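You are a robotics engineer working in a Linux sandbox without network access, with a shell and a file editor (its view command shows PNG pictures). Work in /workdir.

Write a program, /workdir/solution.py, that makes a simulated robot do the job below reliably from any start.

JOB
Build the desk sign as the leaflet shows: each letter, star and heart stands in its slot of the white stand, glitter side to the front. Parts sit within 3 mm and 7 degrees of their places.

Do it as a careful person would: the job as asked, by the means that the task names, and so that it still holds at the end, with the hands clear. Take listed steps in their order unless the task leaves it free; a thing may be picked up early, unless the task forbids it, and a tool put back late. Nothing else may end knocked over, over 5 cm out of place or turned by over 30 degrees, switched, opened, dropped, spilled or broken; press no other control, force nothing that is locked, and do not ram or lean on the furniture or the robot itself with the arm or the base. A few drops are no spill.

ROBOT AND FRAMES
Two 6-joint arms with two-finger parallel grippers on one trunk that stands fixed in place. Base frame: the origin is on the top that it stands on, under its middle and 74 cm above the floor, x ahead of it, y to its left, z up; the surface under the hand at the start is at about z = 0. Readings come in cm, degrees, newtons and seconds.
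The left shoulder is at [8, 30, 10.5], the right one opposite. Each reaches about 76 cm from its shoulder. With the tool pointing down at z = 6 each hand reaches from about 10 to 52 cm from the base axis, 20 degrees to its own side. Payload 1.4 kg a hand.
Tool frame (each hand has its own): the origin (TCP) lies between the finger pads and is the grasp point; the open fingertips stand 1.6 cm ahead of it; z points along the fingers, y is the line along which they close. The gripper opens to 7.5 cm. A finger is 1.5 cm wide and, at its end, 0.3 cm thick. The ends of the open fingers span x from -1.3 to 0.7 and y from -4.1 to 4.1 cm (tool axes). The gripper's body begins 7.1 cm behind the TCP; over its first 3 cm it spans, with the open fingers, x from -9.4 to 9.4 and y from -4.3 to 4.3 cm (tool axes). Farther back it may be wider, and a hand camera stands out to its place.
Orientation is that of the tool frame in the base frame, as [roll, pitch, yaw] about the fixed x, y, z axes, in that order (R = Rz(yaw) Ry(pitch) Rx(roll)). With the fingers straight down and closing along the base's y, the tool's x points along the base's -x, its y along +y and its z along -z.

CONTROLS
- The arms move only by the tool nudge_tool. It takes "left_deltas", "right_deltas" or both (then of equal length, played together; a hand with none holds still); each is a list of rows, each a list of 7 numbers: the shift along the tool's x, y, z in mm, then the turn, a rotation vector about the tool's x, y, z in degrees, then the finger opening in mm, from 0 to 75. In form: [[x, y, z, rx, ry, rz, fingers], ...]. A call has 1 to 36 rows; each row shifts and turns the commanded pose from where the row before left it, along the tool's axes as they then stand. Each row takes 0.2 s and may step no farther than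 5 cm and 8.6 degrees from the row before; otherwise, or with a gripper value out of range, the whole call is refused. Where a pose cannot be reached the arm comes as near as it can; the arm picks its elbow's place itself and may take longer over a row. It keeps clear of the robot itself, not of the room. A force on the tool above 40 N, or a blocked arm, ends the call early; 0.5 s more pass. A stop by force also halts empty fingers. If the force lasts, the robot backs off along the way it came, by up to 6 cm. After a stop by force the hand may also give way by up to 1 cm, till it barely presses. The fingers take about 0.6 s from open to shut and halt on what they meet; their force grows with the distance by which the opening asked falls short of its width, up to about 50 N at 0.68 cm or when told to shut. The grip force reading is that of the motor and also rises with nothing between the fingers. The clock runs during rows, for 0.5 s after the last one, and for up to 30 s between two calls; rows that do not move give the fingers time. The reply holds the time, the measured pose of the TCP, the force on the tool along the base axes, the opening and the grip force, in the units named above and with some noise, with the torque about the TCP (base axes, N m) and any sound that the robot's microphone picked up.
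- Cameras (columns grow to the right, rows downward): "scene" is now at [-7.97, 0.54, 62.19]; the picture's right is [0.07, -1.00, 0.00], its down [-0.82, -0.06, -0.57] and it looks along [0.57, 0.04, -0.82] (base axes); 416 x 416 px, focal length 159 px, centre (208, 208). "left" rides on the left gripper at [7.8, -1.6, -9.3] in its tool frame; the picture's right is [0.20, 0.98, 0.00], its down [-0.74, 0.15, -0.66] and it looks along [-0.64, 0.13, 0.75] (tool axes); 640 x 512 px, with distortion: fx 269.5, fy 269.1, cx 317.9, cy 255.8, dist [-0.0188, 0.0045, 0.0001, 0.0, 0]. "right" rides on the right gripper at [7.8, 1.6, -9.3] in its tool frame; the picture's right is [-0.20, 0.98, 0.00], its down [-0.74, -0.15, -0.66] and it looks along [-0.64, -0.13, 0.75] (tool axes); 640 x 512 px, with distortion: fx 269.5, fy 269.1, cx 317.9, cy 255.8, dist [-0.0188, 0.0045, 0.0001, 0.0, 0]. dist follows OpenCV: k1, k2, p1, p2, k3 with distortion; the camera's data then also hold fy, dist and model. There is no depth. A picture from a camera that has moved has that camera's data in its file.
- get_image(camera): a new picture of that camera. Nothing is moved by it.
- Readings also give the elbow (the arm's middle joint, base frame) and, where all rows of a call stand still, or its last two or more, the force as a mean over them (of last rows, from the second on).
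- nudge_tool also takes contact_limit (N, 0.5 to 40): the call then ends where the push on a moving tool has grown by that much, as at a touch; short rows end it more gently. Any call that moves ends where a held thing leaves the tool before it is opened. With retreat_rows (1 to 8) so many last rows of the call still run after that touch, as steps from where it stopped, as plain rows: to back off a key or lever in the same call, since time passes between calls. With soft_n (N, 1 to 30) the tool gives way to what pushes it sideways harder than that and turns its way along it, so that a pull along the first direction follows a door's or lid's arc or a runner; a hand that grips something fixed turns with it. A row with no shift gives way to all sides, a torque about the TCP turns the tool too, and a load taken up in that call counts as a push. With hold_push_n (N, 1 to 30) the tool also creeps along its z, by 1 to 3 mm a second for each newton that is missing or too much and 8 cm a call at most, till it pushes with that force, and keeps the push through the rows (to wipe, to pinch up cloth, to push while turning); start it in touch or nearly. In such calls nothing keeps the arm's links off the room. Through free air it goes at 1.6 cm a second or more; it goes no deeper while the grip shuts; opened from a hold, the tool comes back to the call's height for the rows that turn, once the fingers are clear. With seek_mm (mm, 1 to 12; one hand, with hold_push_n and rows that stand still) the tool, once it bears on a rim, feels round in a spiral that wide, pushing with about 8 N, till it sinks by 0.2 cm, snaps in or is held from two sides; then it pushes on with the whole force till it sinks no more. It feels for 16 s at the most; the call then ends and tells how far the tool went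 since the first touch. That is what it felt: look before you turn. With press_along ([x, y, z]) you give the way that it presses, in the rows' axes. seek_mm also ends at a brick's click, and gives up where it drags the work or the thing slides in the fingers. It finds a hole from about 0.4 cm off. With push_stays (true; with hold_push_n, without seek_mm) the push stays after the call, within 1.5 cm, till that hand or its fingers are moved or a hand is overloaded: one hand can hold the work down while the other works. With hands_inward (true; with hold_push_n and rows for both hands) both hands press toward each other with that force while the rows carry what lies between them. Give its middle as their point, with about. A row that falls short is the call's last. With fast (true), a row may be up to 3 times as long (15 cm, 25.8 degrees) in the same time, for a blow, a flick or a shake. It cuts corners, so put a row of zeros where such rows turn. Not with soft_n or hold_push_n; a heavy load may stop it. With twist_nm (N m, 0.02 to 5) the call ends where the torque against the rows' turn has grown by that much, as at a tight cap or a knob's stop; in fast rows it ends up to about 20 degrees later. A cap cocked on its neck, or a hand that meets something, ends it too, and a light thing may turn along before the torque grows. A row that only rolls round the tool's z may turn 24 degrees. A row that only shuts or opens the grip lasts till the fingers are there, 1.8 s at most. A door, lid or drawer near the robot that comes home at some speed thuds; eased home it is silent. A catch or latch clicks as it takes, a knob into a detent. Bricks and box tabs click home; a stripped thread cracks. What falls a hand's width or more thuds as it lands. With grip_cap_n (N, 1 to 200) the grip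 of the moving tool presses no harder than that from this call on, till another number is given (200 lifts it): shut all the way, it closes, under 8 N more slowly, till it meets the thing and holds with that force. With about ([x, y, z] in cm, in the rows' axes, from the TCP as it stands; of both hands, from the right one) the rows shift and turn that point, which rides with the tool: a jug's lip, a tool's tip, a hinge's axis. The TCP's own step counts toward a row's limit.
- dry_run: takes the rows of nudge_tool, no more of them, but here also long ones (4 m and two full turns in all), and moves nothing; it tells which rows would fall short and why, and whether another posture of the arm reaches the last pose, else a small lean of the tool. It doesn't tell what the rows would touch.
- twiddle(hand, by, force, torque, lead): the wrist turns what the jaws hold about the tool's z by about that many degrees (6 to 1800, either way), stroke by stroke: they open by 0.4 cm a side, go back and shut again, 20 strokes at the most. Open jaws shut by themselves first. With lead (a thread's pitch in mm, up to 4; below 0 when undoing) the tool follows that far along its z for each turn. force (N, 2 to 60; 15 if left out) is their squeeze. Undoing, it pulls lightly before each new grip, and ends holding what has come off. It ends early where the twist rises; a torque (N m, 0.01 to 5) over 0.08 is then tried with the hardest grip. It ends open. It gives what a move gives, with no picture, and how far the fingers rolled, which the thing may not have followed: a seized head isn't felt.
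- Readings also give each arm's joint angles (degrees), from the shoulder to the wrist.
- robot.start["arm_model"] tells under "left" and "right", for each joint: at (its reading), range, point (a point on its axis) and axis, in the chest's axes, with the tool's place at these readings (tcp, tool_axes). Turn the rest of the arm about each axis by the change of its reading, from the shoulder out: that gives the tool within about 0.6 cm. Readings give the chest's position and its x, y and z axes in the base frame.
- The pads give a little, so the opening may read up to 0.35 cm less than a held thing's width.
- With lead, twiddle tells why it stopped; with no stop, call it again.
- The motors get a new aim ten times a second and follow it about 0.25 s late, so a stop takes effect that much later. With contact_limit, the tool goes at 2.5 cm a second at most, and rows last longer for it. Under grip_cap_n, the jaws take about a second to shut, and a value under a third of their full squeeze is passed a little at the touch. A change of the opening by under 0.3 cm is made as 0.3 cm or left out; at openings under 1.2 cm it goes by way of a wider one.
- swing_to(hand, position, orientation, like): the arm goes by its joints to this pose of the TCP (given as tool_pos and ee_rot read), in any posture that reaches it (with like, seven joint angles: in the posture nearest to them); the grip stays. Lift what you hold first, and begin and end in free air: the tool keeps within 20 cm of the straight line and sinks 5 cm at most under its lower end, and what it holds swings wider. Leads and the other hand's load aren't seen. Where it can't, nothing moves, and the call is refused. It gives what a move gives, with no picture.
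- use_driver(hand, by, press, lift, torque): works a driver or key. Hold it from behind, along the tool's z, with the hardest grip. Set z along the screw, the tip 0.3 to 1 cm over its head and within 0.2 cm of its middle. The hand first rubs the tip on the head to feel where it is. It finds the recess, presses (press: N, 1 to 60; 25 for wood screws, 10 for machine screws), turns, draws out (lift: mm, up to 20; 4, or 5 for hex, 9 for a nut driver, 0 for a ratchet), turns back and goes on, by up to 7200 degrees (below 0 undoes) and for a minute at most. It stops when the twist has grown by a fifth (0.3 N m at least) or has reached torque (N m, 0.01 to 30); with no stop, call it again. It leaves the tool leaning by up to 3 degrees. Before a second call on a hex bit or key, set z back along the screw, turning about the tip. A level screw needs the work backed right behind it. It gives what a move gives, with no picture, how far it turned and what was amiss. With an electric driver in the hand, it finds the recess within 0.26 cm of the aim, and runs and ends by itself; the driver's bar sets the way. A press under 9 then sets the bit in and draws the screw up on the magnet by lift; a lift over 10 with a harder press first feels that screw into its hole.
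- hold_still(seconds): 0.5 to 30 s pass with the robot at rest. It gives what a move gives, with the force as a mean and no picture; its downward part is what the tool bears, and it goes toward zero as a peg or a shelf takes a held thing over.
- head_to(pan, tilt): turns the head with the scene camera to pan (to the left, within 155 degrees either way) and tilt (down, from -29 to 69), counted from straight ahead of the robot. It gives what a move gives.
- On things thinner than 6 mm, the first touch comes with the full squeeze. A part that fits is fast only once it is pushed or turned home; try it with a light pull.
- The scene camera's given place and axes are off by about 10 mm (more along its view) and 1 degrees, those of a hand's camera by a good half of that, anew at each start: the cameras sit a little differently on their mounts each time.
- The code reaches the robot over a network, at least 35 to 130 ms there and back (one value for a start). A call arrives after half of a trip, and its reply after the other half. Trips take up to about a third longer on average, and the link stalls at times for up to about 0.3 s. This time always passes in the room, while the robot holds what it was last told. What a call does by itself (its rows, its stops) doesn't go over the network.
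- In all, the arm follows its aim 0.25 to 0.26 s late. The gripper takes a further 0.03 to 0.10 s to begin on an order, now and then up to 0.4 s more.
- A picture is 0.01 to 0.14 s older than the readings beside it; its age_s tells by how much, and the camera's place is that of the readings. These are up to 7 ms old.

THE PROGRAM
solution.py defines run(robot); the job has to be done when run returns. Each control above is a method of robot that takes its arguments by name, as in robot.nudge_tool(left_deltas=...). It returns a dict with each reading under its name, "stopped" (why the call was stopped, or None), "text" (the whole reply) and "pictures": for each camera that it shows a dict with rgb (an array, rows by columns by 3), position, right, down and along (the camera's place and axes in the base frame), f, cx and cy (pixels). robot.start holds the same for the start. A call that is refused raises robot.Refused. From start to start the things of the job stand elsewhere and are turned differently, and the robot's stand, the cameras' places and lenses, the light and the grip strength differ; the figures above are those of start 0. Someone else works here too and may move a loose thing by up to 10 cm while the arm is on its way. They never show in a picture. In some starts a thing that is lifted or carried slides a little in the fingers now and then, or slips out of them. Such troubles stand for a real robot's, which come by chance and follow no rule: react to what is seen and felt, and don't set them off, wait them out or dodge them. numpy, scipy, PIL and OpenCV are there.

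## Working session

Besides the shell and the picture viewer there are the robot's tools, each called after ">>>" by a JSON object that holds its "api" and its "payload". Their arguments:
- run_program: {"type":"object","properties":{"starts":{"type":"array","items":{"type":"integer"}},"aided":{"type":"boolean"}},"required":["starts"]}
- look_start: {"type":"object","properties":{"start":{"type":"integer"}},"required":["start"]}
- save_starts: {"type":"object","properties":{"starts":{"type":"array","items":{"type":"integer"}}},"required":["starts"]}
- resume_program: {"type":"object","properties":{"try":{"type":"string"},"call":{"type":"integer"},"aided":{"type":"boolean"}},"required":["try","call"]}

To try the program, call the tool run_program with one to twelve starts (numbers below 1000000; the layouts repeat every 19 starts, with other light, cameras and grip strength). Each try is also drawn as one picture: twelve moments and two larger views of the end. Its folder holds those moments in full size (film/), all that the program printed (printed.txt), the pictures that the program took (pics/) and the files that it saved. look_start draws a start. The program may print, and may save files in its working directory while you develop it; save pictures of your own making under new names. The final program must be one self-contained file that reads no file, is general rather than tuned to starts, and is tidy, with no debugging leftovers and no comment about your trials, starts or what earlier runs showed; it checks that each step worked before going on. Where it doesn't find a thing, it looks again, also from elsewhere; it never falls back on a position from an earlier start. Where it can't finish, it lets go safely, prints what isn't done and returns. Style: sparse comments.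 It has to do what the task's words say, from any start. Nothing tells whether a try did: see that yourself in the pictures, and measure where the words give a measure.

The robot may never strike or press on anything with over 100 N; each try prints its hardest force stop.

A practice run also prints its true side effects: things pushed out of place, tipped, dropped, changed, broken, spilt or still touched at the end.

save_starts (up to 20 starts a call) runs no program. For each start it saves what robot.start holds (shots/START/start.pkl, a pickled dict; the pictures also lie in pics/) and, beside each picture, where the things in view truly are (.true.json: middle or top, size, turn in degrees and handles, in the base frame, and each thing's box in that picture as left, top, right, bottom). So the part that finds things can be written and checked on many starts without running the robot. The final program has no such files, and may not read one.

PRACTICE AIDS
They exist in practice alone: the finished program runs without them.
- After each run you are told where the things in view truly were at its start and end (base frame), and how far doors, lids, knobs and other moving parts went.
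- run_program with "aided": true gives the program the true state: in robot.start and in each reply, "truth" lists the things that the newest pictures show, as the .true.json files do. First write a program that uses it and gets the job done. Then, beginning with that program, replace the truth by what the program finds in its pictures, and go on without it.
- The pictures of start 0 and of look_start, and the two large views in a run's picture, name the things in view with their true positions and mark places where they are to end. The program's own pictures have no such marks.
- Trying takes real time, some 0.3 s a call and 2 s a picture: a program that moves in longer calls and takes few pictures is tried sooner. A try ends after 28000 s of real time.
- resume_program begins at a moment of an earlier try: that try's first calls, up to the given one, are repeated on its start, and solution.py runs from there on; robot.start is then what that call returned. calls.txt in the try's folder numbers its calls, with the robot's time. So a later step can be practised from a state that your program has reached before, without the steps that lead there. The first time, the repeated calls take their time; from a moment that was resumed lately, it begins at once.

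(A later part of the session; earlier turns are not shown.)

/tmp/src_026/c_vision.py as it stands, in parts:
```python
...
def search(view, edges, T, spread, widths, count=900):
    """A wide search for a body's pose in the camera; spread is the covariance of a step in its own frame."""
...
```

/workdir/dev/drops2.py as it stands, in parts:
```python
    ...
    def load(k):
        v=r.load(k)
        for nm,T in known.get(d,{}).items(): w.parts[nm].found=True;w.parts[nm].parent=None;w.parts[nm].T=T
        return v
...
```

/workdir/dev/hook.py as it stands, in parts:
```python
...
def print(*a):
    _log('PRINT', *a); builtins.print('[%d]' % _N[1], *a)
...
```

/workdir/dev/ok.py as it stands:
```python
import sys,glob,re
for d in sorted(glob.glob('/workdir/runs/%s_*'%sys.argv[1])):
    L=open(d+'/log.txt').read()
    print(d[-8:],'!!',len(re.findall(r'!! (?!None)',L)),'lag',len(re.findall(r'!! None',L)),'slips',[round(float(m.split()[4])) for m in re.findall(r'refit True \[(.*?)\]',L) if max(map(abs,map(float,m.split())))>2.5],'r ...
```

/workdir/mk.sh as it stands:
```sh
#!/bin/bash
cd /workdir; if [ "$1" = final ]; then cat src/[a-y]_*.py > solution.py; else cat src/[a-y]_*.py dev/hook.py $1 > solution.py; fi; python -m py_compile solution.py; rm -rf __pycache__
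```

```bash
cd /workdir; ls runs; diff -rq src /tmp/src_026; cd runs; python - <<'E'
import re,glob
for f in sorted(glob.glob('028_start*/log.txt')):
    seq=[]
    for l in open(f):
        m=re.search(r'foot \[\s*(\S+)\s+(\S+)\s+(\S+).*cmd-read \[\s*(\S+)\s+(\S+)\s+(\S+?)\s*\] F \[\S+ \S+ (\S+)\]',l)
        if m and float(m[3])<14.5: seq.append((float(m[3]),float(m[6]),float(m[7])))
        elif seq and '!!' not in l:
            if len(seq)>2 or 2.5<seq[-1][0]<11: print(f[:12],l[:6],seq)
            seq=[]
E
grep -h '!!' 028_*/log.txt | cut -c1-100 | head
```

```text
002_start1
003_start0
004_start0
004_start3
005_start0
005_start10
005_start14
006_start0
007_start0
007_start3
008_start5
009_start8
010_start8
011_start8
012_start8
013_start8
014_start0
014_start11
014_start8
014_start9
015_start100
015_start101
015_start102
015_start103
015_start104
015_start105
015_start106
015_start107
015_start108
015_start109
016_start103
017_start110
017_start111
017_start112
017_start113
018_start114
018_start115
018_start116
018_start117
019_start116
020_start0
023_start106
023_start110
023_start121
023_start122
026_start128
026_start129
026_start130
026_start131
026_start132
026_start133
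026_start134
026_start135
026_start136
026_start137
026_start138
026_start139
027_start128
027_start134
027_start139
028_start128
028_start134
028_start139
Files src/d_filter.py and /tmp/src_026/d_filter.py differ
Files src/e_hand.py and /tmp/src_026/e_hand.py differ
Files src/f_world.py and /tmp/src_026/f_world.py differ
Files src/h_job.py and /tmp/src_026/h_job.py differ
028_start128 [100]  [(5.69, -4.48, 0.3), (1.11, -7.58, 3.8), (1.2, -4.07, 1.8)]
028_start128 [285]  [(4.16, -4.49, 2.0), (-0.03, -6.44, 3.3), (-0.03, -4.03, 1.9)]
028_start128 [549]  [(4.9, -5.32, 1.6), (0.54, -7.82, 3.6), (0.66, -4.12, 1.6)]
028_start128 [580]  [(3.65, -4.11, 1.4), (0.65, -6.74, 3.2), (0.74, -4.13, 3.1)]
028_start128 [612]  [(3.75, -5.13, 1.3), (0.09, -7.2, 4.0), (0.19, -4.11, 1.2)]
028_start134 [66]   [(9.57, -7.22, 6.3), (-0.92, -8.27, 7.9), (-1.03, -3.87, 5.7)]
028_start134 [263]  [(6.29, -6.01, 0.8), (0.18, -8.18, 2.5), (0.48, -4.3, 1.4)]
028_start134 [410]  [(4.07, -4.42, 0.7), (-0.34, -6.06, 4.9), (-0.24, -4.14, 3.5)]
028_start134 [499]  [(6.49, -4.65, 0.8), (-0.34, -6.32, 3.3), (-0.34, -4.04, 3.6)]
028_start134 [530]  [(5.91, -4.46, 0.9), (-0.2, -6.25, 4.0), (-0.2, -3.97, 4.0)]
028_start134 [593]  [(6.98, -4.64, 1.4), (-0.43, -6.23, 3.2), (-0.33, -4.08, 1.0)]
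028_start139 [134]  [(6.1, 1.36, 1.1), (2.12, -2.71, 3.2), (2.1, -6.75, 5.3), (2.11, -4.0, 2.2)]
028_start139 [197]  [(4.92, 0.52, 0.7), (2.9, -4.42, 4.3), (2.51, -9.05, 8.2), (2.7, -4.22, 1.7)]
028_start139 [373]  [(5.33, -4.71, 0.5), (0.72, -7.42, 4.4), (0.82, -4.07, 2.6)]
028_start139 [442]  [(5.52, -5.19, 1.2), (-0.49, -6.72, 3.8), (-0.38, -4.1, 2.3)]
[193]     !! None [-0.26 -0.81 -2.51  0.13 -0.43 -0.01] []
```

```bash
cd /workdir; sed -n '/def place(self, hand/,/def set_down/p' src/h_job.py; sed -n '/def survey/,/def identify/p' src/h_job.py
```

```text
    def place(self, hand, spot, flipped):
        """Feels a part into a slot. If it doesn't go in, it stays in the hand, to be inspected."""
        part, slot, bias = hand.part, self.searches[hand.part, spot], np.zeros(3)

        def above(height):
            return lifted(spot.pose() @ pose(bias) @ inv(spot.T) @ spot.seat(flipped) @ inv(part.T), SLOT_DEPTH + height)

        def check():
            spot.thing.doubt(spread((0.02, 0.02, 0.003), (0.01, 0.01, 0.06)))
            self.check_grip(hand, spot.thing)

        def foot():
            return (inv(spot.pose()) @ part.pose())[:3, 3]
        self.rest(self.partner(hand))
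        self.come_over(hand, lambda: above(2), check)
        hand.lags = []
        for _ in range(min(5 + 2 * slot.rounds, 10)):
            if hand.unsure:
                return
            bias[:2] = slot.aim()
            self.settle(hand, lambda: above(0.5), part.T[:3, 3], (0.05, 0.05, 0.3), 1)
            check()
            self.settle(hand, lambda: above(0.5), part.T[:3, 3], (0.05, 0.05, 0.3), 4)
            start = foot()
            hand.shift((max(SLOT_DEPTH - 0.8 - start[2], -1.8)) * UP, 0.15)
            for _ in range(2):
                if 0.2 < foot()[2] < SLOT_DEPTH - 0.17:
                    hand.shift((-foot()[2] - 0.2) * UP, 0.2)
            end = foot()
            if end[2] > 0.68:  # a part that has slid down in the fingers meets the slot's floor early
                hand.shift((hand.strain() + max(SLOT_DEPTH + 1.3 - end[2], 1)) * UP, 0.3)
            if foot()[2] < SLOT_DEPTH - 0.1:
                del self.searches[part, spot]
                return self.release(hand, spot, flipped)
            hand.unsure = abs(end[2] - SLOT_DEPTH) > 0.2
            if hand.inspected or not hand.unsure:
                slot.missed(start[:2], end[:2])
            spot.thing.doubt(spread((0.08, 0.08, 0), (0, 0, 0.3)))
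            part.slip((0.03, 0, 0.03), (0, 0.8, 0))
        slot.widen()
        hand.unsure = True

    def release(self, hand, spot, flipped):
        if abs(hand.strain()) > 0.6:
            hand.shift((hand.strain() - 0.4) * UP, 0.3)
        part, hand.part = hand.part, None
        part.enter(spot, flipped, spread((0.06, 0.06, 0.05), (0.7, 0.7, 2)))
        spot.thing.doubt(spread((0.08, 0.08, 0), (0, 0, 0.3)))
        hand.set_fingers(2.2)
        space, start = Space(self.world, hand), hand.commanded()
        hand.shift(2.5 * UP, 0.4)
        hand.move(hand.line(hand.commanded(), space.raised(start, 5), 0.6))
        if missing(self.world.see(hand).supports[part]):
            self.confirm(part)

    def set_down(self, hand):
    def survey(self):
        """Finds the board, the stand and the holders, or checks that they are still in their places."""
        world = self.world
        self.withdraw()
        if world.confused:
            world.forget()
        view = world.picture(None)
        if not world.find(view, world.board, 0.45):
            raise Trouble("the board was not found")
        for thing in world.carriers:
            thing.doubt(spread((0.3, 0.3, 0), (0, 0, 1)))
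        supports = world.take_in(view).supports
        wanted = [thing for thing in world.carriers if thing.astray or supports[thing].share < 0.55]
        for thing in wanted:
            world.find(view, thing, 0.55)
        for hand in self.hands if world.confused else ():
            self.rest(self.partner(hand))
            self.locate(world.stand, hand)
        for thing in wanted:
            self.locate(thing)
        world.confused = False
        if any(spot.unseen for spot in world.spots):
            self.identify()

    def locate(self, thing, eye=None):
        """Looks for a thing with a hand's camera: where the head's camera hints at it, then all along the board."""
        world = self.world
        places = [thing.hint] * 2 + [world.board.pose() @ pose((x, 0, 0)) for x in (-28, 0, 28)]
        for place, (aside, elevation) in zip(places, itertools.cycle(((90, 50), (60, 60)))):
            hand = self.aim(apply(place, (0, 0, 3)), eye, floor=CRUISE + 1, distance=35, elevation=elevation,
                            line=heading(place, aside))
            if hand and world.find(world.picture(hand), thing, 0.7):
                return
        raise Trouble(f"the {thing.name} was not found")

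    def identify(self):
```

```bash
cd /workdir; rm -rf /tmp/src_028; cp -r src /tmp/src_028; ./mk.sh
```

```text
(no output)
```

>>> {"api": "run_program", "payload": {"starts": [140,141,142,143,144,145,146,147,148,149,150,151]}}

```text
start 140: the program ran to its end; ended at 846 s after 464 calls; force stops 0; side effects: none; picture: runs/029_start140/film.png
truly, at the start (base frame, cm): sign stand middle [28.6, 7.7, 3.9], turned 64.0 degrees; standing star middle [24.0, -16.7, 4.1], turned -90.0 degrees; standing v letter middle [33.0, -20.3, 4.0], turned -90.0 degrees; standing o letter middle [24.0, -23.9, 4.2], turned -90.0 degrees; standing t letter middle [24.0, 35.1, 4.0], turned 90.0 degrees; standing e letter middle [33.0, 45.5, 4.0], turned -90.0 degrees; standing star middle [33.0, 38.7, 4.1], turned -90.0 degrees; standing u letter middle [33.0, 31.9, 4.1], turned 90.0 degrees; standing s letter middle [33.0, -13.5, 4.1], turned 90.0 degrees; standing heart middle [33.0, -27.1, 3.9], turned -90.0 degrees; letter holder middle [28.5, 38.7, 1.7], turned -90.0 degrees; letter holder middle [28.5, -20.3, 1.7], turned -90.0 degrees; work board middle [34.0, 9.2, 0.4], turned -90.0 degrees; sign leaflet middle [62.5, 9.2, 13.3], turned -90.0 degrees
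truly, at the end (base frame, cm): sign stand middle [28.6, 7.7, 3.9], turned 64.0 degrees; standing star middle [20.8, -3.0, 8.6], turned 64.0 degrees; standing v letter middle [23.0, 1.7, 8.5], turned 64.0 degrees; standing o letter middle [25.3, 6.4, 8.7], turned 64.0 degrees; standing t letter middle [27.6, 11.1, 8.5], turned 64.0 degrees; standing e letter middle [29.9, 15.8, 8.5], turned 65.0 degrees; standing star middle [32.1, 20.4, 8.6], turned 65.0 degrees; standing u letter middle [27.7, -0.5, 4.6], turned 64.0 degrees; standing s letter middle [29.9, 4.2, 4.6], turned 64.0 degrees; standing a letter middle [32.2, 8.9, 4.6], turned 65.0 degrees; standing heart middle [34.4, 13.6, 4.4], turned 64.0 degrees; letter holder middle [28.6, 38.7, 1.7], turned -90.0 degrees; letter holder middle [28.5, -20.3, 1.7], turned -90.0 degrees; work board middle [34.0, 9.2, 0.4], turned -90.0 degrees; sign leaflet middle [62.5, 9.2, 13.3], turned -90.0 degrees
[464] The sign is built.
[464] real 1204 cpu 65 {'survey': 1, 'pick': 11, 'land': 46, 'confirm': 3}

start 141: the program ran to its end; ended at 716 s after 454 calls; force stops 0; side effects: none; picture: runs/029_start141/film.png
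truly, at the start (base frame, cm): sign stand middle [27.0, -0.8, 3.9], turned -90.0 degrees; standing star middle [24.0, -26.7, 4.1], turned -90.0 degrees; standing v letter middle [33.0, -30.3, 4.0], turned -90.0 degrees; standing o letter middle [24.0, -33.9, 4.2], turned -90.0 degrees; standing t letter middle [24.0, 25.1, 4.0], turned 90.0 degrees; standing e letter middle [33.0, 35.5, 4.0], turned -90.0 degrees; standing star middle [33.0, 28.7, 4.1], turned -90.0 degrees; standing u letter middle [33.0, 21.9, 4.1], turned 90.0 degrees; standing s letter middle [33.0, -23.5, 4.1], turned 90.0 degrees; standing a letter middle [24.0, 32.3, 4.1], turned -90.0 degrees; standing heart middle [33.0, -37.1, 3.9], turned -90.0 degrees; letter holder middle [28.5, 28.7, 1.7], turned -90.0 degrees; letter holder middle [28.5, -30.3, 1.7], turned -90.0 degrees; work board middle [34.0, -0.8, 0.4], turned -90.0 degrees; sign leaflet middle [62.9, -2.1, 13.3], turned -90.0 degrees
truly, at the end (base frame, cm): sign stand middle [27.0, -0.8, 3.9], turned -90.0 degrees; standing star middle [29.4, 12.2, 8.6], turned -90.0 degrees; standing v letter middle [29.4, 7.0, 8.5], turned -90.0 degrees; standing o letter middle [29.4, 1.8, 8.7], turned -90.0 degrees; standing t letter middle [29.4, -3.4, 8.5], turned -90.0 degrees; standing e letter middle [29.4, -8.6, 8.5], turned -90.0 degrees; standing star middle [29.4, -13.8, 8.6], turned -89.0 degrees; standing u letter middle [24.3, 7.0, 4.6], turned -90.0 degrees; standing s letter middle [24.3, 1.8, 4.6], turned -90.0 degrees; standing a letter middle [24.3, -3.4, 4.6], turned -90.0 degrees; standing heart middle [24.3, -8.6, 4.4], turned -90.0 degrees; letter holder middle [28.5, 28.7, 1.7], turned -90.0 degrees; letter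 holder middle [28.5, -30.3, 1.7], turned -90.0 degrees; work board middle [34.0, -0.8, 0.4], turned -90.0 degrees
[454] The sign is built.
[454] real 1063 cpu 68 {'survey': 1, 'pick': 11, 'inspect': 3, 'land': 26, 'confirm': 2}

start 142: the program ran to its end; ended at 1155 s after 698 calls; force stops 0; side effects: none; picture: runs/029_start142/film.png
truly, at the start (base frame, cm): sign stand middle [33.8, 19.1, 3.9], turned 150.0 degrees; standing star middle [29.0, -6.7, 4.1], turned -90.0 degrees; standing v letter middle [38.0, -10.3, 4.0], turned -90.0 degrees; standing o letter middle [29.0, -13.9, 4.2], turned -90.0 degrees; standing t letter middle [29.0, 45.1, 4.0], turned 90.0 degrees; standing e letter middle [38.0, 55.5, 4.0], turned -90.0 degrees; standing star middle [38.0, 48.7, 4.1], turned -90.0 degrees; standing u letter middle [38.0, 41.9, 4.1], turned 90.0 degrees; standing s letter middle [38.0, -3.5, 4.1], turned 90.0 degrees; standing a letter middle [29.0, 52.3, 4.1], turned -90.0 degrees; standing heart middle [38.0, -17.1, 3.9], turned -90.0 degrees; letter holder middle [33.5, 48.7, 1.7], turned -90.0 degrees; letter holder middle [33.5, -10.3, 1.7], turned -90.0 degrees; work board middle [39.0, 19.2, 0.4], turned -90.0 degrees
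truly, at the end (base frame, cm): sign stand middle [33.8, 19.1, 3.9], turned 150.0 degrees; standing star middle [43.8, 10.5, 8.7], turned 150.0 degrees; standing v letter middle [39.3, 13.0, 8.5], turned 150.0 degrees; standing o letter middle [34.8, 15.6, 8.7], turned 150.0 degrees; standing t letter middle [30.3, 18.2, 8.5], turned 150.0 degrees; standing e letter middle [25.8, 20.8, 8.4], turned 150.0 degrees; standing star middle [21.2, 23.4, 8.5], turned 150.0 degrees; standing u letter middle [41.9, 17.5, 4.7], turned 150.0 degrees; standing s letter middle [37.4, 20.1, 4.7], turned 150.0 degrees; standing a letter middle [32.9, 22.7, 4.6], turned 150.0 degrees; standing heart middle [28.4, 25.3, 4.5], turned 150.0 degrees; work board middle [39.0, 19.2, 0.4], turned -90.0 degrees; letter holder middle [33.6, 48.7, 1.7], turned -89.0 degrees; letter holder middle [33.6, -10.4, 1.7], turned -89.0 degrees; sign leaflet middle [67.5, 19.2, 13.3], turned -90.0 degrees
[698] The sign is built.
[698] real 1621 cpu 89 {'survey': 1, 'pick': 16, 'land': 60, 'inspect': 4, 'confirm': 3}

start 143: the program ran to its end; ended at 580 s after 368 calls; force stops 0; side effects: none; picture: runs/029_start143/film.png
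truly, at the start (base frame, cm): sign stand middle [25.6, -0.2, 3.9], turned -81.0 degrees; standing star middle [24.0, -26.7, 4.1], turned -90.0 degrees; standing v letter middle [33.0, -30.3, 4.0], turned -90.0 degrees; standing o letter middle [24.0, -33.9, 4.2], turned -90.0 degrees; standing t letter middle [24.0, 25.1, 4.0], turned 90.0 degrees; standing e letter middle [33.0, 35.5, 4.0], turned -90.0 degrees; standing star middle [33.0, 28.7, 4.1], turned -90.0 degrees; standing u letter middle [33.0, 21.9, 4.1], turned 90.0 degrees; standing s letter middle [33.0, -23.5, 4.1], turned 90.0 degrees; standing a letter middle [24.0, 32.3, 4.1], turned -90.0 degrees; standing heart middle [33.0, -37.1, 3.9], turned -90.0 degrees; letter holder middle [28.5, 28.7, 1.7], turned -90.0 degrees; letter holder middle [28.5, -30.3, 1.7], turned -90.0 degrees; work board middle [34.0, -0.8, 0.4], turned -90.0 degrees; sign leaflet middle [62.7, -1.6, 13.3], turned -91.0 degrees
truly, at the end (base frame, cm): sign stand middle [25.6, -0.2, 3.9], turned -81.0 degrees; standing star middle [26.0, 13.0, 8.6], turned -81.0 degrees; standing v letter middle [26.8, 7.9, 8.5], turned -81.0 degrees; standing o letter middle [27.6, 2.7, 8.7], turned -81.0 degrees; standing t letter middle [28.4, -2.4, 8.5], turned -81.0 degrees; standing e letter middle [29.1, -7.5, 8.5], turned -81.0 degrees; standing star middle [29.9, -12.7, 8.6], turned -81.0 degrees; standing u letter middle [21.7, 7.1, 4.6], turned -81.0 degrees; standing s letter middle [22.5, 2.0, 4.6], turned -81.0 degrees; standing a letter middle [23.3, -3.2, 4.6], turned -81.0 degrees; standing heart middle [24.1, -8.3, 4.4], turned -81.0 degrees; letter holder middle [28.6, 28.7, 1.7], turned -90.0 degrees; letter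 holder middle [28.9, -30.3, 1.7], turned -90.0 degrees; work board middle [34.0, -0.8, 0.4], turned -90.0 degrees
[368] The sign is built.
[368] real 904 cpu 55 {'survey': 1, 'pick': 10, 'land': 20, 'inspect': 1, 'confirm': 1}

start 144: the program ran to its end; ended at 925 s after 544 calls; force stops 0; side effects: none; picture: runs/029_start144/film.png
truly, at the start (base frame, cm): sign stand middle [35.6, 9.6, 3.9], turned 95.0 degrees; standing star middle [29.0, -16.7, 4.1], turned -90.0 degrees; standing v letter middle [38.0, -20.3, 4.0], turned -90.0 degrees; standing o letter middle [29.0, -23.9, 4.2], turned -90.0 degrees; standing t letter middle [29.0, 35.1, 4.0], turned 90.0 degrees; standing e letter middle [38.0, 45.5, 4.0], turned -90.0 degrees; standing star middle [38.0, 38.7, 4.1], turned -90.0 degrees; standing u letter middle [38.0, 31.9, 4.1], turned 90.0 degrees; standing s letter middle [38.0, -13.5, 4.1], turned 90.0 degrees; standing a letter middle [29.0, 42.3, 4.1], turned -90.0 degrees; standing heart middle [38.0, -27.1, 3.9], turned -90.0 degrees; letter holder middle [33.5, 38.7, 1.7], turned -90.0 degrees; letter holder middle [33.5, -20.3, 1.7], turned -90.0 degrees; work board middle [39.0, 9.2, 0.4], turned -90.0 degrees; sign leaflet middle [67.5, 9.3, 13.3], turned -90.0 degrees
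truly, at the end (base frame, cm): sign stand middle [35.6, 9.6, 3.9], turned 95.0 degrees; standing star middle [34.4, -3.6, 8.6], turned 95.0 degrees; standing v letter middle [33.9, 1.6, 8.5], turned 95.0 degrees; standing o letter middle [33.5, 6.8, 8.7], turned 95.0 degrees; standing t letter middle [33.0, 12.0, 8.5], turned 95.0 degrees; standing e letter middle [32.5, 17.1, 8.5], turned 95.0 degrees; standing star middle [32.0, 22.3, 8.6], turned 95.0 degrees; standing u letter middle [39.0, 2.1, 4.6], turned 95.0 degrees; standing s letter middle [38.5, 7.3, 4.6], turned 95.0 degrees; standing a letter middle [38.1, 12.4, 4.6], turned 96.0 degrees; standing heart middle [37.6, 17.6, 4.4], turned 95.0 degrees; letter holder middle [33.6, 38.7, 1.7], turned -89.0 degrees; letter holder middle [33.4, -20.3, 1.7], turned -90.0 degrees; work board middle [39.0, 9.2, 0.4], turned -90.0 degrees
[544] The sign is built.
[544] real 1308 cpu 74 {'survey': 1, 'pick': 13, 'land': 40, 'inspect': 3, 'confirm': 2}

start 145: the program ran to its end; ended at 800 s after 489 calls; force stops 0; side effects: none; picture: runs/029_start145/film.png
truly, at the start (base frame, cm): sign stand middle [32.0, 19.2, 3.9], turned -90.0 degrees; standing star middle [29.0, -6.7, 4.1], turned -90.0 degrees; standing v letter middle [38.0, -10.3, 4.0], turned -90.0 degrees; standing o letter middle [29.0, -13.9, 4.2], turned -90.0 degrees; standing t letter middle [29.0, 45.1, 4.0], turned 90.0 degrees; standing e letter middle [38.0, 55.5, 4.0], turned -90.0 degrees; standing star middle [38.0, 48.7, 4.1], turned -90.0 degrees; standing u letter middle [38.0, 41.9, 4.1], turned 90.0 degrees; standing s letter middle [38.0, -3.5, 4.1], turned 90.0 degrees; standing a letter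 middle [29.0, 52.3, 4.1], turned -90.0 degrees; standing heart middle [38.0, -17.1, 3.9], turned -90.0 degrees; letter holder middle [33.5, 48.7, 1.7], turned -90.0 degrees; letter holder middle [33.5, -10.3, 1.7], turned -90.0 degrees; work board middle [39.0, 19.2, 0.4], turned -90.0 degrees
truly, at the end (base frame, cm): sign stand middle [32.0, 19.2, 3.9], turned -90.0 degrees; standing star middle [34.4, 32.2, 8.6], turned -90.0 degrees; standing v letter middle [34.4, 27.0, 8.5], turned -90.0 degrees; standing o letter middle [34.4, 21.8, 8.7], turned -90.0 degrees; standing t letter middle [34.4, 16.6, 8.5], turned -90.0 degrees; standing e letter middle [34.4, 11.4, 8.5], turned -90.0 degrees; standing star middle [34.4, 6.2, 8.6], turned -90.0 degrees; standing u letter middle [29.3, 27.0, 4.6], turned -90.0 degrees; standing s letter middle [29.3, 21.8, 4.6], turned -90.0 degrees; standing a letter middle [29.3, 16.6, 4.6], turned -90.0 degrees; standing heart middle [29.3, 11.4, 4.4], turned -90.0 degrees; work board middle [39.0, 19.2, 0.4], turned -90.0 degrees; letter holder middle [33.7, 48.6, 1.7], turned -89.0 degrees; letter holder middle [33.6, -10.3, 1.7], turned -90.0 degrees; sign leaflet middle [67.5, 19.2, 13.3], turned -90.0 degrees
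[489] The sign is built.
[489] real 1134 cpu 76 {'survey': 1, 'pick': 13, 'land': 26, 'inspect': 2, 'confirm': 3}

start 146: the program ran to its end; ended at 990 s after 608 calls; force stops 0; side effects: none; picture: runs/029_start146/film.png
truly, at the start (base frame, cm): sign stand middle [32.0, 19.2, 3.9], turned -90.0 degrees; standing star middle [29.0, -6.7, 4.1], turned -90.0 degrees; standing v letter middle [38.0, -10.3, 4.0], turned -90.0 degrees; standing o letter middle [29.0, -13.9, 4.2], turned -90.0 degrees; standing t letter middle [29.0, 45.1, 4.0], turned 90.0 degrees; standing e letter middle [38.0, 55.5, 4.0], turned -90.0 degrees; standing star middle [38.0, 48.7, 4.1], turned -90.0 degrees; standing u letter middle [38.0, 41.9, 4.1], turned 90.0 degrees; standing s letter middle [38.0, -3.5, 4.1], turned 90.0 degrees; standing a letter middle [29.0, 52.3, 4.1], turned -90.0 degrees; standing heart middle [38.0, -17.1, 3.9], turned -90.0 degrees; letter holder middle [33.5, 48.7, 1.7], turned -90.0 degrees; letter holder middle [33.5, -10.3, 1.7], turned -90.0 degrees; work board middle [39.0, 19.2, 0.4], turned -90.0 degrees
truly, at the end (base frame, cm): sign stand middle [32.0, 19.2, 3.9], turned -90.0 degrees; standing star middle [34.4, 32.2, 8.6], turned -90.0 degrees; standing v letter middle [34.4, 27.0, 8.5], turned -90.0 degrees; standing o letter middle [34.4, 21.8, 8.7], turned -90.0 degrees; standing t letter middle [34.4, 16.6, 8.5], turned -90.0 degrees; standing e letter middle [34.4, 11.4, 8.5], turned -90.0 degrees; standing star middle [34.4, 6.2, 8.6], turned -90.0 degrees; standing u letter middle [29.3, 27.0, 4.6], turned -90.0 degrees; standing s letter middle [29.3, 21.8, 4.6], turned -90.0 degrees; standing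 a letter middle [29.3, 16.6, 4.6], turned -90.0 degrees; standing heart middle [29.3, 11.4, 4.4], turned -89.0 degrees; work board middle [39.0, 19.2, 0.4], turned -90.0 degrees; letter holder middle [33.5, 48.7, 1.7], turned -90.0 degrees; letter holder middle [33.5, -10.2, 1.7], turned -91.0 degrees; sign leaflet middle [67.9, 15.0, 13.3], turned -90.0 degrees
[232] Looking again: the left hand was stopped: stopped in row 5 (left hand): the held thing left the tool; the commanded pose is now the measured one.
[608] The sign is built.
[608] real 1351 cpu 95 {'survey': 2, 'pick': 14, 'land': 34, 'recover': 1, 'gather': 1, 'inspect': 4, 'pass': 1, 'confirm': 2}

start 147: the program ran to its end; ended at 768 s after 464 calls; force stops 0; side effects: none; picture: runs/029_start147/film.png
truly, at the start (base frame, cm): sign stand middle [27.0, 9.2, 3.9], turned -90.0 degrees; standing star middle [24.0, -16.7, 4.1], turned -90.0 degrees; standing v letter middle [33.0, -20.3, 4.0], turned -90.0 degrees; standing o letter middle [24.0, -23.9, 4.2], turned -90.0 degrees; standing t letter middle [24.0, 35.1, 4.0], turned 90.0 degrees; standing e letter middle [33.0, 45.5, 4.0], turned -90.0 degrees; standing star middle [33.0, 38.7, 4.1], turned -90.0 degrees; standing u letter middle [33.0, 31.9, 4.1], turned 90.0 degrees; standing s letter middle [33.0, -13.5, 4.1], turned 90.0 degrees; standing heart middle [33.0, -27.1, 3.9], turned -90.0 degrees; letter holder middle [28.5, 38.7, 1.7], turned -90.0 degrees; letter holder middle [28.5, -20.3, 1.7], turned -90.0 degrees; work board middle [34.0, 9.2, 0.4], turned -90.0 degrees; sign leaflet middle [62.5, 9.2, 13.3], turned -90.0 degrees
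truly, at the end (base frame, cm): sign stand middle [27.0, 9.2, 3.9], turned -90.0 degrees; standing star middle [29.4, 22.2, 8.6], turned -90.0 degrees; standing v letter middle [29.4, 17.0, 8.5], turned -90.0 degrees; standing o letter middle [29.4, 11.8, 8.7], turned -90.0 degrees; standing t letter middle [29.4, 6.6, 8.5], turned -90.0 degrees; standing e letter middle [29.4, 1.4, 8.5], turned -90.0 degrees; standing star middle [29.4, -3.8, 8.6], turned -90.0 degrees; standing u letter middle [24.3, 17.0, 4.6], turned -90.0 degrees; standing s letter middle [24.3, 11.8, 4.6], turned -90.0 degrees; standing a letter middle [24.3, 6.6, 4.6], turned -90.0 degrees; standing heart middle [24.3, 1.4, 4.4], turned -90.0 degrees; letter holder middle [29.0, 38.7, 1.7], turned -90.0 degrees; letter holder middle [28.6, -20.3, 1.7], turned -90.0 degrees; work board middle [34.0, 9.2, 0.4], turned -90.0 degrees; sign leaflet middle [62.5, 9.2, 13.3], turned -90.0 degrees
[464] The sign is built.
[464] real 1113 cpu 63 {'survey': 1, 'pick': 12, 'inspect': 1, 'land': 32, 'confirm': 2}

start 148: the program ran to its end; ended at 673 s after 404 calls; force stops 0; side effects: none; picture: runs/029_start148/film.png
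truly, at the start (base frame, cm): sign stand middle [27.0, -0.8, 3.9], turned -90.0 degrees; standing star middle [24.0, -26.7, 4.1], turned -90.0 degrees; standing v letter middle [33.0, -30.3, 4.0], turned -90.0 degrees; standing o letter middle [24.0, -33.9, 4.2], turned -90.0 degrees; standing t letter middle [24.0, 25.1, 4.0], turned 90.0 degrees; standing e letter middle [33.0, 35.5, 4.0], turned -90.0 degrees; standing star middle [33.0, 28.7, 4.1], turned -90.0 degrees; standing u letter middle [33.0, 21.9, 4.1], turned 90.0 degrees; standing s letter middle [33.0, -23.5, 4.1], turned 90.0 degrees; standing a letter middle [24.0, 32.3, 4.1], turned -90.0 degrees; standing heart middle [33.0, -37.1, 3.9], turned -90.0 degrees; letter holder middle [28.5, 28.7, 1.7], turned -90.0 degrees; letter holder middle [28.5, -30.3, 1.7], turned -90.0 degrees; work board middle [34.0, -0.8, 0.4], turned -90.0 degrees; sign leaflet middle [62.5, -0.8, 13.3], turned -90.0 degrees
truly, at the end (base frame, cm): sign stand middle [27.0, -0.8, 3.9], turned -90.0 degrees; standing star middle [29.4, 12.2, 8.6], turned -90.0 degrees; standing v letter middle [29.4, 7.0, 8.5], turned -90.0 degrees; standing o letter middle [29.4, 1.8, 8.7], turned -90.0 degrees; standing t letter middle [29.4, -3.4, 8.5], turned -90.0 degrees; standing e letter middle [29.4, -8.6, 8.5], turned -90.0 degrees; standing star middle [29.4, -13.8, 8.6], turned -90.0 degrees; standing u letter middle [24.3, 7.0, 4.6], turned -90.0 degrees; standing s letter middle [24.3, 1.8, 4.6], turned -90.0 degrees; standing a letter middle [24.3, -3.4, 4.6], turned -90.0 degrees; standing heart middle [24.3, -8.6, 4.4], turned -90.0 degrees; letter holder middle [28.5, 28.7, 1.7], turned -90.0 degrees; letter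 holder middle [28.9, -30.3, 1.7], turned -89.0 degrees; work board middle [34.0, -0.8, 0.4], turned -90.0 degrees
[404] The sign is built.
[404] real 1006 cpu 57 {'survey': 1, 'pick': 10, 'land': 32, 'inspect': 1, 'confirm': 1}

start 149: the program ran to its end; ended at 965 s after 573 calls; force stops 0; side effects: none; picture: runs/029_start149/film.png
truly, at the start (base frame, cm): sign stand middle [27.0, 9.2, 3.9], turned -90.0 degrees; standing star middle [24.0, -16.7, 4.1], turned -90.0 degrees; standing v letter middle [33.0, -20.3, 4.0], turned -90.0 degrees; standing o letter middle [24.0, -23.9, 4.2], turned -90.0 degrees; standing t letter middle [24.0, 35.1, 4.0], turned 90.0 degrees; standing e letter middle [33.0, 45.5, 4.0], turned -90.0 degrees; standing star middle [33.0, 38.7, 4.1], turned -90.0 degrees; standing u letter middle [33.0, 31.9, 4.1], turned 90.0 degrees; standing s letter middle [33.0, -13.5, 4.1], turned 90.0 degrees; standing heart middle [33.0, -27.1, 3.9], turned -90.0 degrees; letter holder middle [28.5, 38.7, 1.7], turned -90.0 degrees; letter holder middle [28.5, -20.3, 1.7], turned -90.0 degrees; work board middle [34.0, 9.2, 0.4], turned -90.0 degrees; sign leaflet middle [62.5, 9.2, 13.3], turned -90.0 degrees
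truly, at the end (base frame, cm): sign stand middle [27.0, 9.2, 3.9], turned -90.0 degrees; standing star middle [29.4, 22.2, 8.6], turned -90.0 degrees; standing v letter middle [29.4, 17.0, 8.5], turned -90.0 degrees; standing o letter middle [29.4, 11.8, 8.7], turned -90.0 degrees; standing t letter middle [29.4, 6.6, 8.5], turned -90.0 degrees; standing e letter middle [29.4, 1.4, 8.5], turned -90.0 degrees; standing star middle [29.4, -3.8, 8.6], turned -90.0 degrees; standing u letter middle [24.3, 17.0, 4.6], turned -90.0 degrees; standing s letter middle [24.3, 11.8, 4.6], turned -90.0 degrees; standing a letter middle [24.3, 6.6, 4.6], turned -90.0 degrees; standing heart middle [24.3, 1.4, 4.4], turned -90.0 degrees; letter holder middle [28.6, 38.7, 1.7], turned -90.0 degrees; letter holder middle [28.3, -20.3, 1.7], turned -90.0 degrees; work board middle [34.0, 9.2, 0.4], turned -90.0 degrees; sign leaflet middle [62.5, 9.2, 13.3], turned -90.0 degrees
[573] The sign is built.
[573] real 1389 cpu 81 {'survey': 1, 'pick': 12, 'land': 50, 'inspect': 4, 'confirm': 2}

start 150: the program ran to its end; ended at 805 s after 482 calls; force stops 0; side effects: none; picture: runs/029_start150/film.png
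truly, at the start (base frame, cm): sign stand middle [27.0, -0.8, 3.9], turned -90.0 degrees; standing star middle [24.0, -26.7, 4.1], turned -90.0 degrees; standing v letter middle [33.0, -30.3, 4.0], turned -90.0 degrees; standing o letter middle [24.0, -33.9, 4.2], turned -90.0 degrees; standing t letter middle [24.0, 25.1, 4.0], turned 90.0 degrees; standing e letter middle [33.0, 35.5, 4.0], turned -90.0 degrees; standing star middle [33.0, 28.7, 4.1], turned -90.0 degrees; standing u letter middle [33.0, 21.9, 4.1], turned 90.0 degrees; standing s letter middle [33.0, -23.5, 4.1], turned 90.0 degrees; standing a letter middle [24.0, 32.3, 4.1], turned -90.0 degrees; standing heart middle [33.0, -37.1, 3.9], turned -90.0 degrees; letter holder middle [28.5, 28.7, 1.7], turned -90.0 degrees; letter holder middle [28.5, -30.3, 1.7], turned -90.0 degrees; work board middle [34.0, -0.8, 0.4], turned -90.0 degrees; sign leaflet middle [62.5, -0.8, 13.3], turned -90.0 degrees
truly, at the end (base frame, cm): sign stand middle [27.0, -0.8, 3.9], turned -90.0 degrees; standing star middle [29.4, 12.2, 8.6], turned -90.0 degrees; standing v letter middle [29.4, 7.0, 8.5], turned -90.0 degrees; standing o letter middle [29.4, 1.8, 8.7], turned -90.0 degrees; standing t letter middle [29.4, -3.4, 8.5], turned -90.0 degrees; standing e letter middle [29.4, -8.6, 8.5], turned -90.0 degrees; standing star middle [29.4, -13.8, 8.6], turned -90.0 degrees; standing u letter middle [24.3, 7.0, 4.6], turned -90.0 degrees; standing s letter middle [24.3, 1.8, 4.6], turned -90.0 degrees; standing a letter middle [24.3, -3.4, 4.6], turned -90.0 degrees; standing heart middle [24.3, -8.6, 4.4], turned -90.0 degrees; letter holder middle [28.4, -30.3, 1.7], turned -90.0 degrees; letter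 holder middle [28.6, 28.7, 1.7], turned -90.0 degrees; work board middle [34.0, -0.8, 0.4], turned -90.0 degrees
[482] The sign is built.
[482] real 1196 cpu 69 {'survey': 1, 'pick': 10, 'land': 42, 'inspect': 3, 'confirm': 2}

start 151: the program ran to its end; ended at 599 s after 374 calls; force stops 0; side effects: none; picture: runs/029_start151/film.png
truly, at the start (base frame, cm): sign stand middle [27.0, -0.8, 3.9], turned -90.0 degrees; standing star middle [24.0, -26.7, 4.1], turned -90.0 degrees; standing v letter middle [33.0, -30.3, 4.0], turned -90.0 degrees; standing o letter middle [24.0, -33.9, 4.2], turned -90.0 degrees; standing t letter middle [24.0, 25.1, 4.0], turned 90.0 degrees; standing e letter middle [33.0, 35.5, 4.0], turned -90.0 degrees; standing star middle [33.0, 28.7, 4.1], turned -90.0 degrees; standing u letter middle [33.0, 21.9, 4.1], turned 90.0 degrees; standing s letter middle [33.0, -23.5, 4.1], turned 90.0 degrees; standing a letter middle [24.0, 32.3, 4.1], turned -90.0 degrees; standing heart middle [33.0, -37.1, 3.9], turned -90.0 degrees; letter holder middle [28.5, -30.3, 1.7], turned -90.0 degrees; letter holder middle [28.5, 28.7, 1.7], turned -90.0 degrees; work board middle [34.0, -0.8, 0.4], turned -90.0 degrees; sign leaflet middle [62.5, -0.8, 13.3], turned -90.0 degrees
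truly, at the end (base frame, cm): sign stand middle [27.0, -0.8, 3.9], turned -90.0 degrees; standing star middle [29.4, 12.2, 8.6], turned -90.0 degrees; standing v letter middle [29.4, 7.0, 8.5], turned -90.0 degrees; standing o letter middle [29.4, 1.8, 8.7], turned -90.0 degrees; standing t letter middle [29.4, -3.4, 8.5], turned -90.0 degrees; standing e letter middle [29.4, -8.6, 8.5], turned -90.0 degrees; standing star middle [29.4, -13.8, 8.6], turned -90.0 degrees; standing u letter middle [24.3, 7.0, 4.6], turned -90.0 degrees; standing s letter middle [24.3, 1.8, 4.6], turned -90.0 degrees; standing a letter middle [24.3, -3.4, 4.6], turned -90.0 degrees; standing heart middle [24.3, -8.6, 4.4], turned -90.0 degrees; letter holder middle [28.8, -30.3, 1.7], turned -90.0 degrees; letter holder middle [28.7, 28.7, 1.7], turned -89.0 degrees; work board middle [34.0, -0.8, 0.4], turned -90.0 degrees
[374] The sign is built.
[374] real 907 cpu 54 {'survey': 1, 'pick': 10, 'land': 20, 'inspect': 1, 'confirm': 1}
```

```bash
cd /workdir; python - <<'E'
import json,glob
for k in range(20):
    for f in sorted(glob.glob(f'shots/{k}/pics/*.true.json')):
        t=[o for o in json.load(open(f))['things'] if 'leaflet' in o['name']]
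        if t: print(k,t[0]['centre'],t[0]['yaw'],end=' | ');break
    else: print(k,'-',end=' | ')
E
echo; ls runs/029_start146; python dev/ok.py 029 2>&1 | cut -c1-220; grep -v 'foot\|settled\| v[0-9]' runs/029_start146/log.txt | awk -F'[][]' '$2>=205 && $2<=360' | cut -c1-150
```

```text
0 [67.8, 0.7, 13.3] -90.0 | 1 - | 2 [62.9, 10.6, 13.3] -90.0 | 3 [68.2, 1.0, 13.3] -90.0 | 4 [62.8, 9.3, 13.3] -92.0 | 5 [68.0, 7.6, 13.3] -89.0 | 6 [62.6, 11.1, 13.3] -91.0 | 7 [62.5, 9.2, 13.3] -90.0 | 8 [62.9, -2.1, 13.3] -90.0 | 9 - | 10 [62.7, -1.6, 13.3] -91.0 | 11 [67.5, 9.3, 13.3] -90.0 | 12 - | 13 - | 14 [62.5, 9.2, 13.3] -90.0 | 15 [62.5, -0.8, 13.3] -90.0 | 16 [62.5, 9.2, 13.3] -90.0 | 17 [62.5, -0.8, 13.3] -90.0 | 18 [62.5, -0.8, 13.3] -90.0 | 19 [67.8, 0.7, 13.3] -90.0 | 
calls.txt
film
film.png
log.txt
pics
printed.txt
solution.py
start.pkl
v000.pkl
v001.pkl
v002.pkl
v003.pkl
v004.pkl
v005.pkl
v006.pkl
v007.pkl
v008.pkl
v009.pkl
v010.pkl
v011.pkl
v012.pkl
v013.pkl
v014.pkl
v015.pkl
v016.pkl
v017.pkl
v018.pkl
v019.pkl
v020.pkl
v021.pkl
v022.pkl
v023.pkl
v024.pkl
v025.pkl
v026.pkl
v027.pkl
v028.pkl
v029.pkl
v030.pkl
v031.pkl
v032.pkl
v033.pkl
v034.pkl
v035.pkl
v036.pkl
v037.pkl
v038.pkl
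v039.pkl
v040.pkl
v041.pkl
v042.pkl
v043.pkl
v044.pkl
v045.pkl
v046.pkl
v047.pkl
v048.pkl
v049.pkl
v050.pkl
v051.pkl
v052.pkl
v053.pkl
v054.pkl
v055.pkl
v056.pkl
v057.pkl
v058.pkl
v059.pkl
v060.pkl
v061.pkl
v062.pkl
v063.pkl
v064.pkl
v065.pkl
v066.pkl
v067.pkl
v068.pkl
v069.pkl
v070.pkl
v071.pkl
v072.pkl
v073.pkl
v074.pkl
v075.pkl
v076.pkl
v077.pkl
v078.pkl
v079.pkl
v080.pkl
v081.pkl
v082.pkl
v083.pkl
v084.pkl
v085.pkl
v086.pkl
v087.pkl
v088.pkl
v089.pkl
v090.pkl
v091.pkl
v092.pkl
v093.pkl
v094.pkl
v095.pkl
v096.pkl
v097.pkl
v098.pkl
v099.pkl
v100.pkl
v101.pkl
v102.pkl
v103.pkl
v104.pkl
v105.pkl
v106.pkl
v107.pkl
v108.pkl
v109.pkl
v110.pkl
v111.pkl
v112.pkl
v113.pkl
v114.pkl
v115.pkl
v116.pkl
v117.pkl
v118.pkl
v119.pkl
v120.pkl
v121.pkl
v122.pkl
v123.pkl
v124.pkl
v125.pkl
v126.pkl
v127.pkl
v128.pkl
v129.pkl
v130.pkl
v131.pkl
v132.pkl
v133.pkl
v134.pkl
v135.pkl
v136.pkl
v137.pkl
v138.pkl
v139.pkl
v140.pkl
v141.pkl
v142.pkl
v143.pkl
v144.pkl
v145.pkl
v146.pkl
v147.pkl
v148.pkl
v149.pkl
v150.pkl
v151.pkl
v152.pkl
v153.pkl
v154.pkl
v155.pkl
v156.pkl
v157.pkl
v158.pkl
v159.pkl
v160.pkl
v161.pkl
v162.pkl
v163.pkl
v164.pkl
v165.pkl
v166.pkl
v167.pkl
start140 !! 0 lag 0 slips [] refitF 0 Fmax 10.0 ["real 1204 cpu 65 {'survey': 1, 'pick': 11, 'land': 46, 'confirm': 3}"]
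start141 !! 0 lag 2 slips [3, 2, -3] refitF 1 Fmax 10.6 ["real 1063 cpu 68 {'survey': 1, 'pick': 11, 'inspect': 3, 'land': 26, 'confirm': 2}"]
start142 !! 0 lag 2 slips [1, -6] refitF 0 Fmax 21.1 ["real 1621 cpu 89 {'survey': 1, 'pick': 16, 'land': 60, 'inspect': 4, 'confirm': 3}"]
start143 !! 0 lag 0 slips [0] refitF 0 Fmax 5.9 ["real 904 cpu 55 {'survey': 1, 'pick': 10, 'land': 20, 'inspect': 1, 'confirm': 1}"]
start144 !! 0 lag 2 slips [-3, -2] refitF 0 Fmax 12.8 ["real 1308 cpu 74 {'survey': 1, 'pick': 13, 'land': 40, 'inspect': 3, 'confirm': 2}"]
start145 !! 0 lag 0 slips [] refitF 0 Fmax 9.9 ["real 1134 cpu 76 {'survey': 1, 'pick': 13, 'land': 26, 'inspect': 2, 'confirm': 3}"]
start146 !! 1 lag 0 slips [-4, 1] refitF 0 Fmax 8.3 ["real 1351 cpu 95 {'survey': 2, 'pick': 14, 'land': 34, 'recover': 1, 'gather': 1, 'inspect': 4, 'pass': 1, 'confirm': 2}"]
start147 !! 0 lag 0 slips [] refitF 0 Fmax 7.7 ["real 1113 cpu 63 {'survey': 1, 'pick': 12, 'inspect': 1, 'land': 32, 'confirm': 2}"]
start148 !! 0 lag 0 slips [-1] refitF 0 Fmax 7.5 ["real 1006 cpu 57 {'survey': 1, 'pick': 10, 'land': 32, 'inspect': 1, 'confirm': 1}"]
start149 !! 0 lag 1 slips [] refitF 0 Fmax 7.1 ["real 1389 cpu 81 {'survey': 1, 'pick': 12, 'land': 50, 'inspect': 4, 'confirm': 2}"]
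start150 !! 0 lag 1 slips [] refitF 0 Fmax 9.9 ["real 1196 cpu 69 {'survey': 1, 'pick': 10, 'land': 42, 'inspect': 3, 'confirm': 2}"]
start151 !! 0 lag 0 slips [] refitF 0 Fmax 5.0 ["real 907 cpu 54 {'survey': 1, 'pick': 10, 'land': 20, 'inspect': 1, 'confirm': 1}"]
[212]   seated [ 0.45  0.19 -0.11  0.07 -0.15 -0.01]
[212] PICK blue star left 0 -10 from 16 t=485
[222]   closed 1.15 [ 1.1  -0.13  0.59  0.03  0.08 -0.36]
[225] PLACE blue star 19 1
[231]     reply nudge_tool stopped in row 5 (left hand): the held thing left the tool; the commanded pose is now the measured one ['clock: 366.3', 'st
[232]     !! stopped in row 5 (left hand): the held thing left the tool; the commanded pose is now the measured one [-0.04 -0.05 -0.01  0.06 -0.    0.
[232] PRINT Looking again: the left hand was stopped: stopped in row 5 (left hand): the held thing left the tool; the commanded pose is now the measur
[232] SURVEY [False, False, False]
[238]   find board True [39.96 18.22] -91
[238] RECOVER blue star [30.13 44.43  7.52]
[239]   examine [26.74 43.33  1.72]
[254]   examined True (array([26.3 , 41.87,  2.68]), array([ 0.99, -0.01,  0.12]), None)
[259] GATHER blue star left at [0.7 0.  0.7] way [-1.  0. -0.] w 1.2 2.4 t=590
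[259]   close in left at [0.7 0.  0.7] way [-1.  0. -0.] w 1.2 [26.3  41.87  2.68]
[271]   closed 1.13 [-0.39 -0.82  0.93  0.32  0.08  0.05]
[273] INSPECT True
[279]   refit True [-0.68 -0.02 -0.63  0.04 -2.15 -0.07]
[285] PASS blue star left t=646
[292]   close in right at [0.  0.  4.4] way [ 0.34  0.   -0.94] w 1.2 [36.01 -9.14 18.61]
[300]   closed 1.15 [-0.45 -1.16  1.36  0.29 -0.84 -0.26]
[304] INSPECT True
[309]   refit True [ 3.43 -0.03 -5.41  0.07 -4.14  0.05]
[315] PLACE blue star 13 1
[331]   seated [ 0.63  0.07 -0.33  0.11 -0.08  1.72]
[331] PICK blue star left 1 15 from 13 t=774
[343]   closed 1.15 [-0.57  0.2  -3.23  0.04  0.41 -0.34]
[346] PLACE blue star 6 0
```

```bash
cd /workdir; ls runs/029_start146/film | head -20; python - <<'E'
import cv2,glob,numpy as np
f=sorted(glob.glob('/workdir/runs/029_start146/film/*'))
a,b=cv2.imread(f[0]),cv2.imread([x for x in f if cv2.imread(x).shape==cv2.imread(f[0]).shape][-1]);print(a.shape)
cv2.imwrite('/workdir/z.png',cv2.resize(np.hstack([a,b]),None,fx=1.4,fy=1.4))
E
```

```text
00_0s.png
01_32s.png
02_74s.png
03_113s.png
04_164s.png
05_231s.png
06_363s.png
07_473s.png
08_616s.png
09_727s.png
10_852s.png
11_990s.png
(400, 640, 3)
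```

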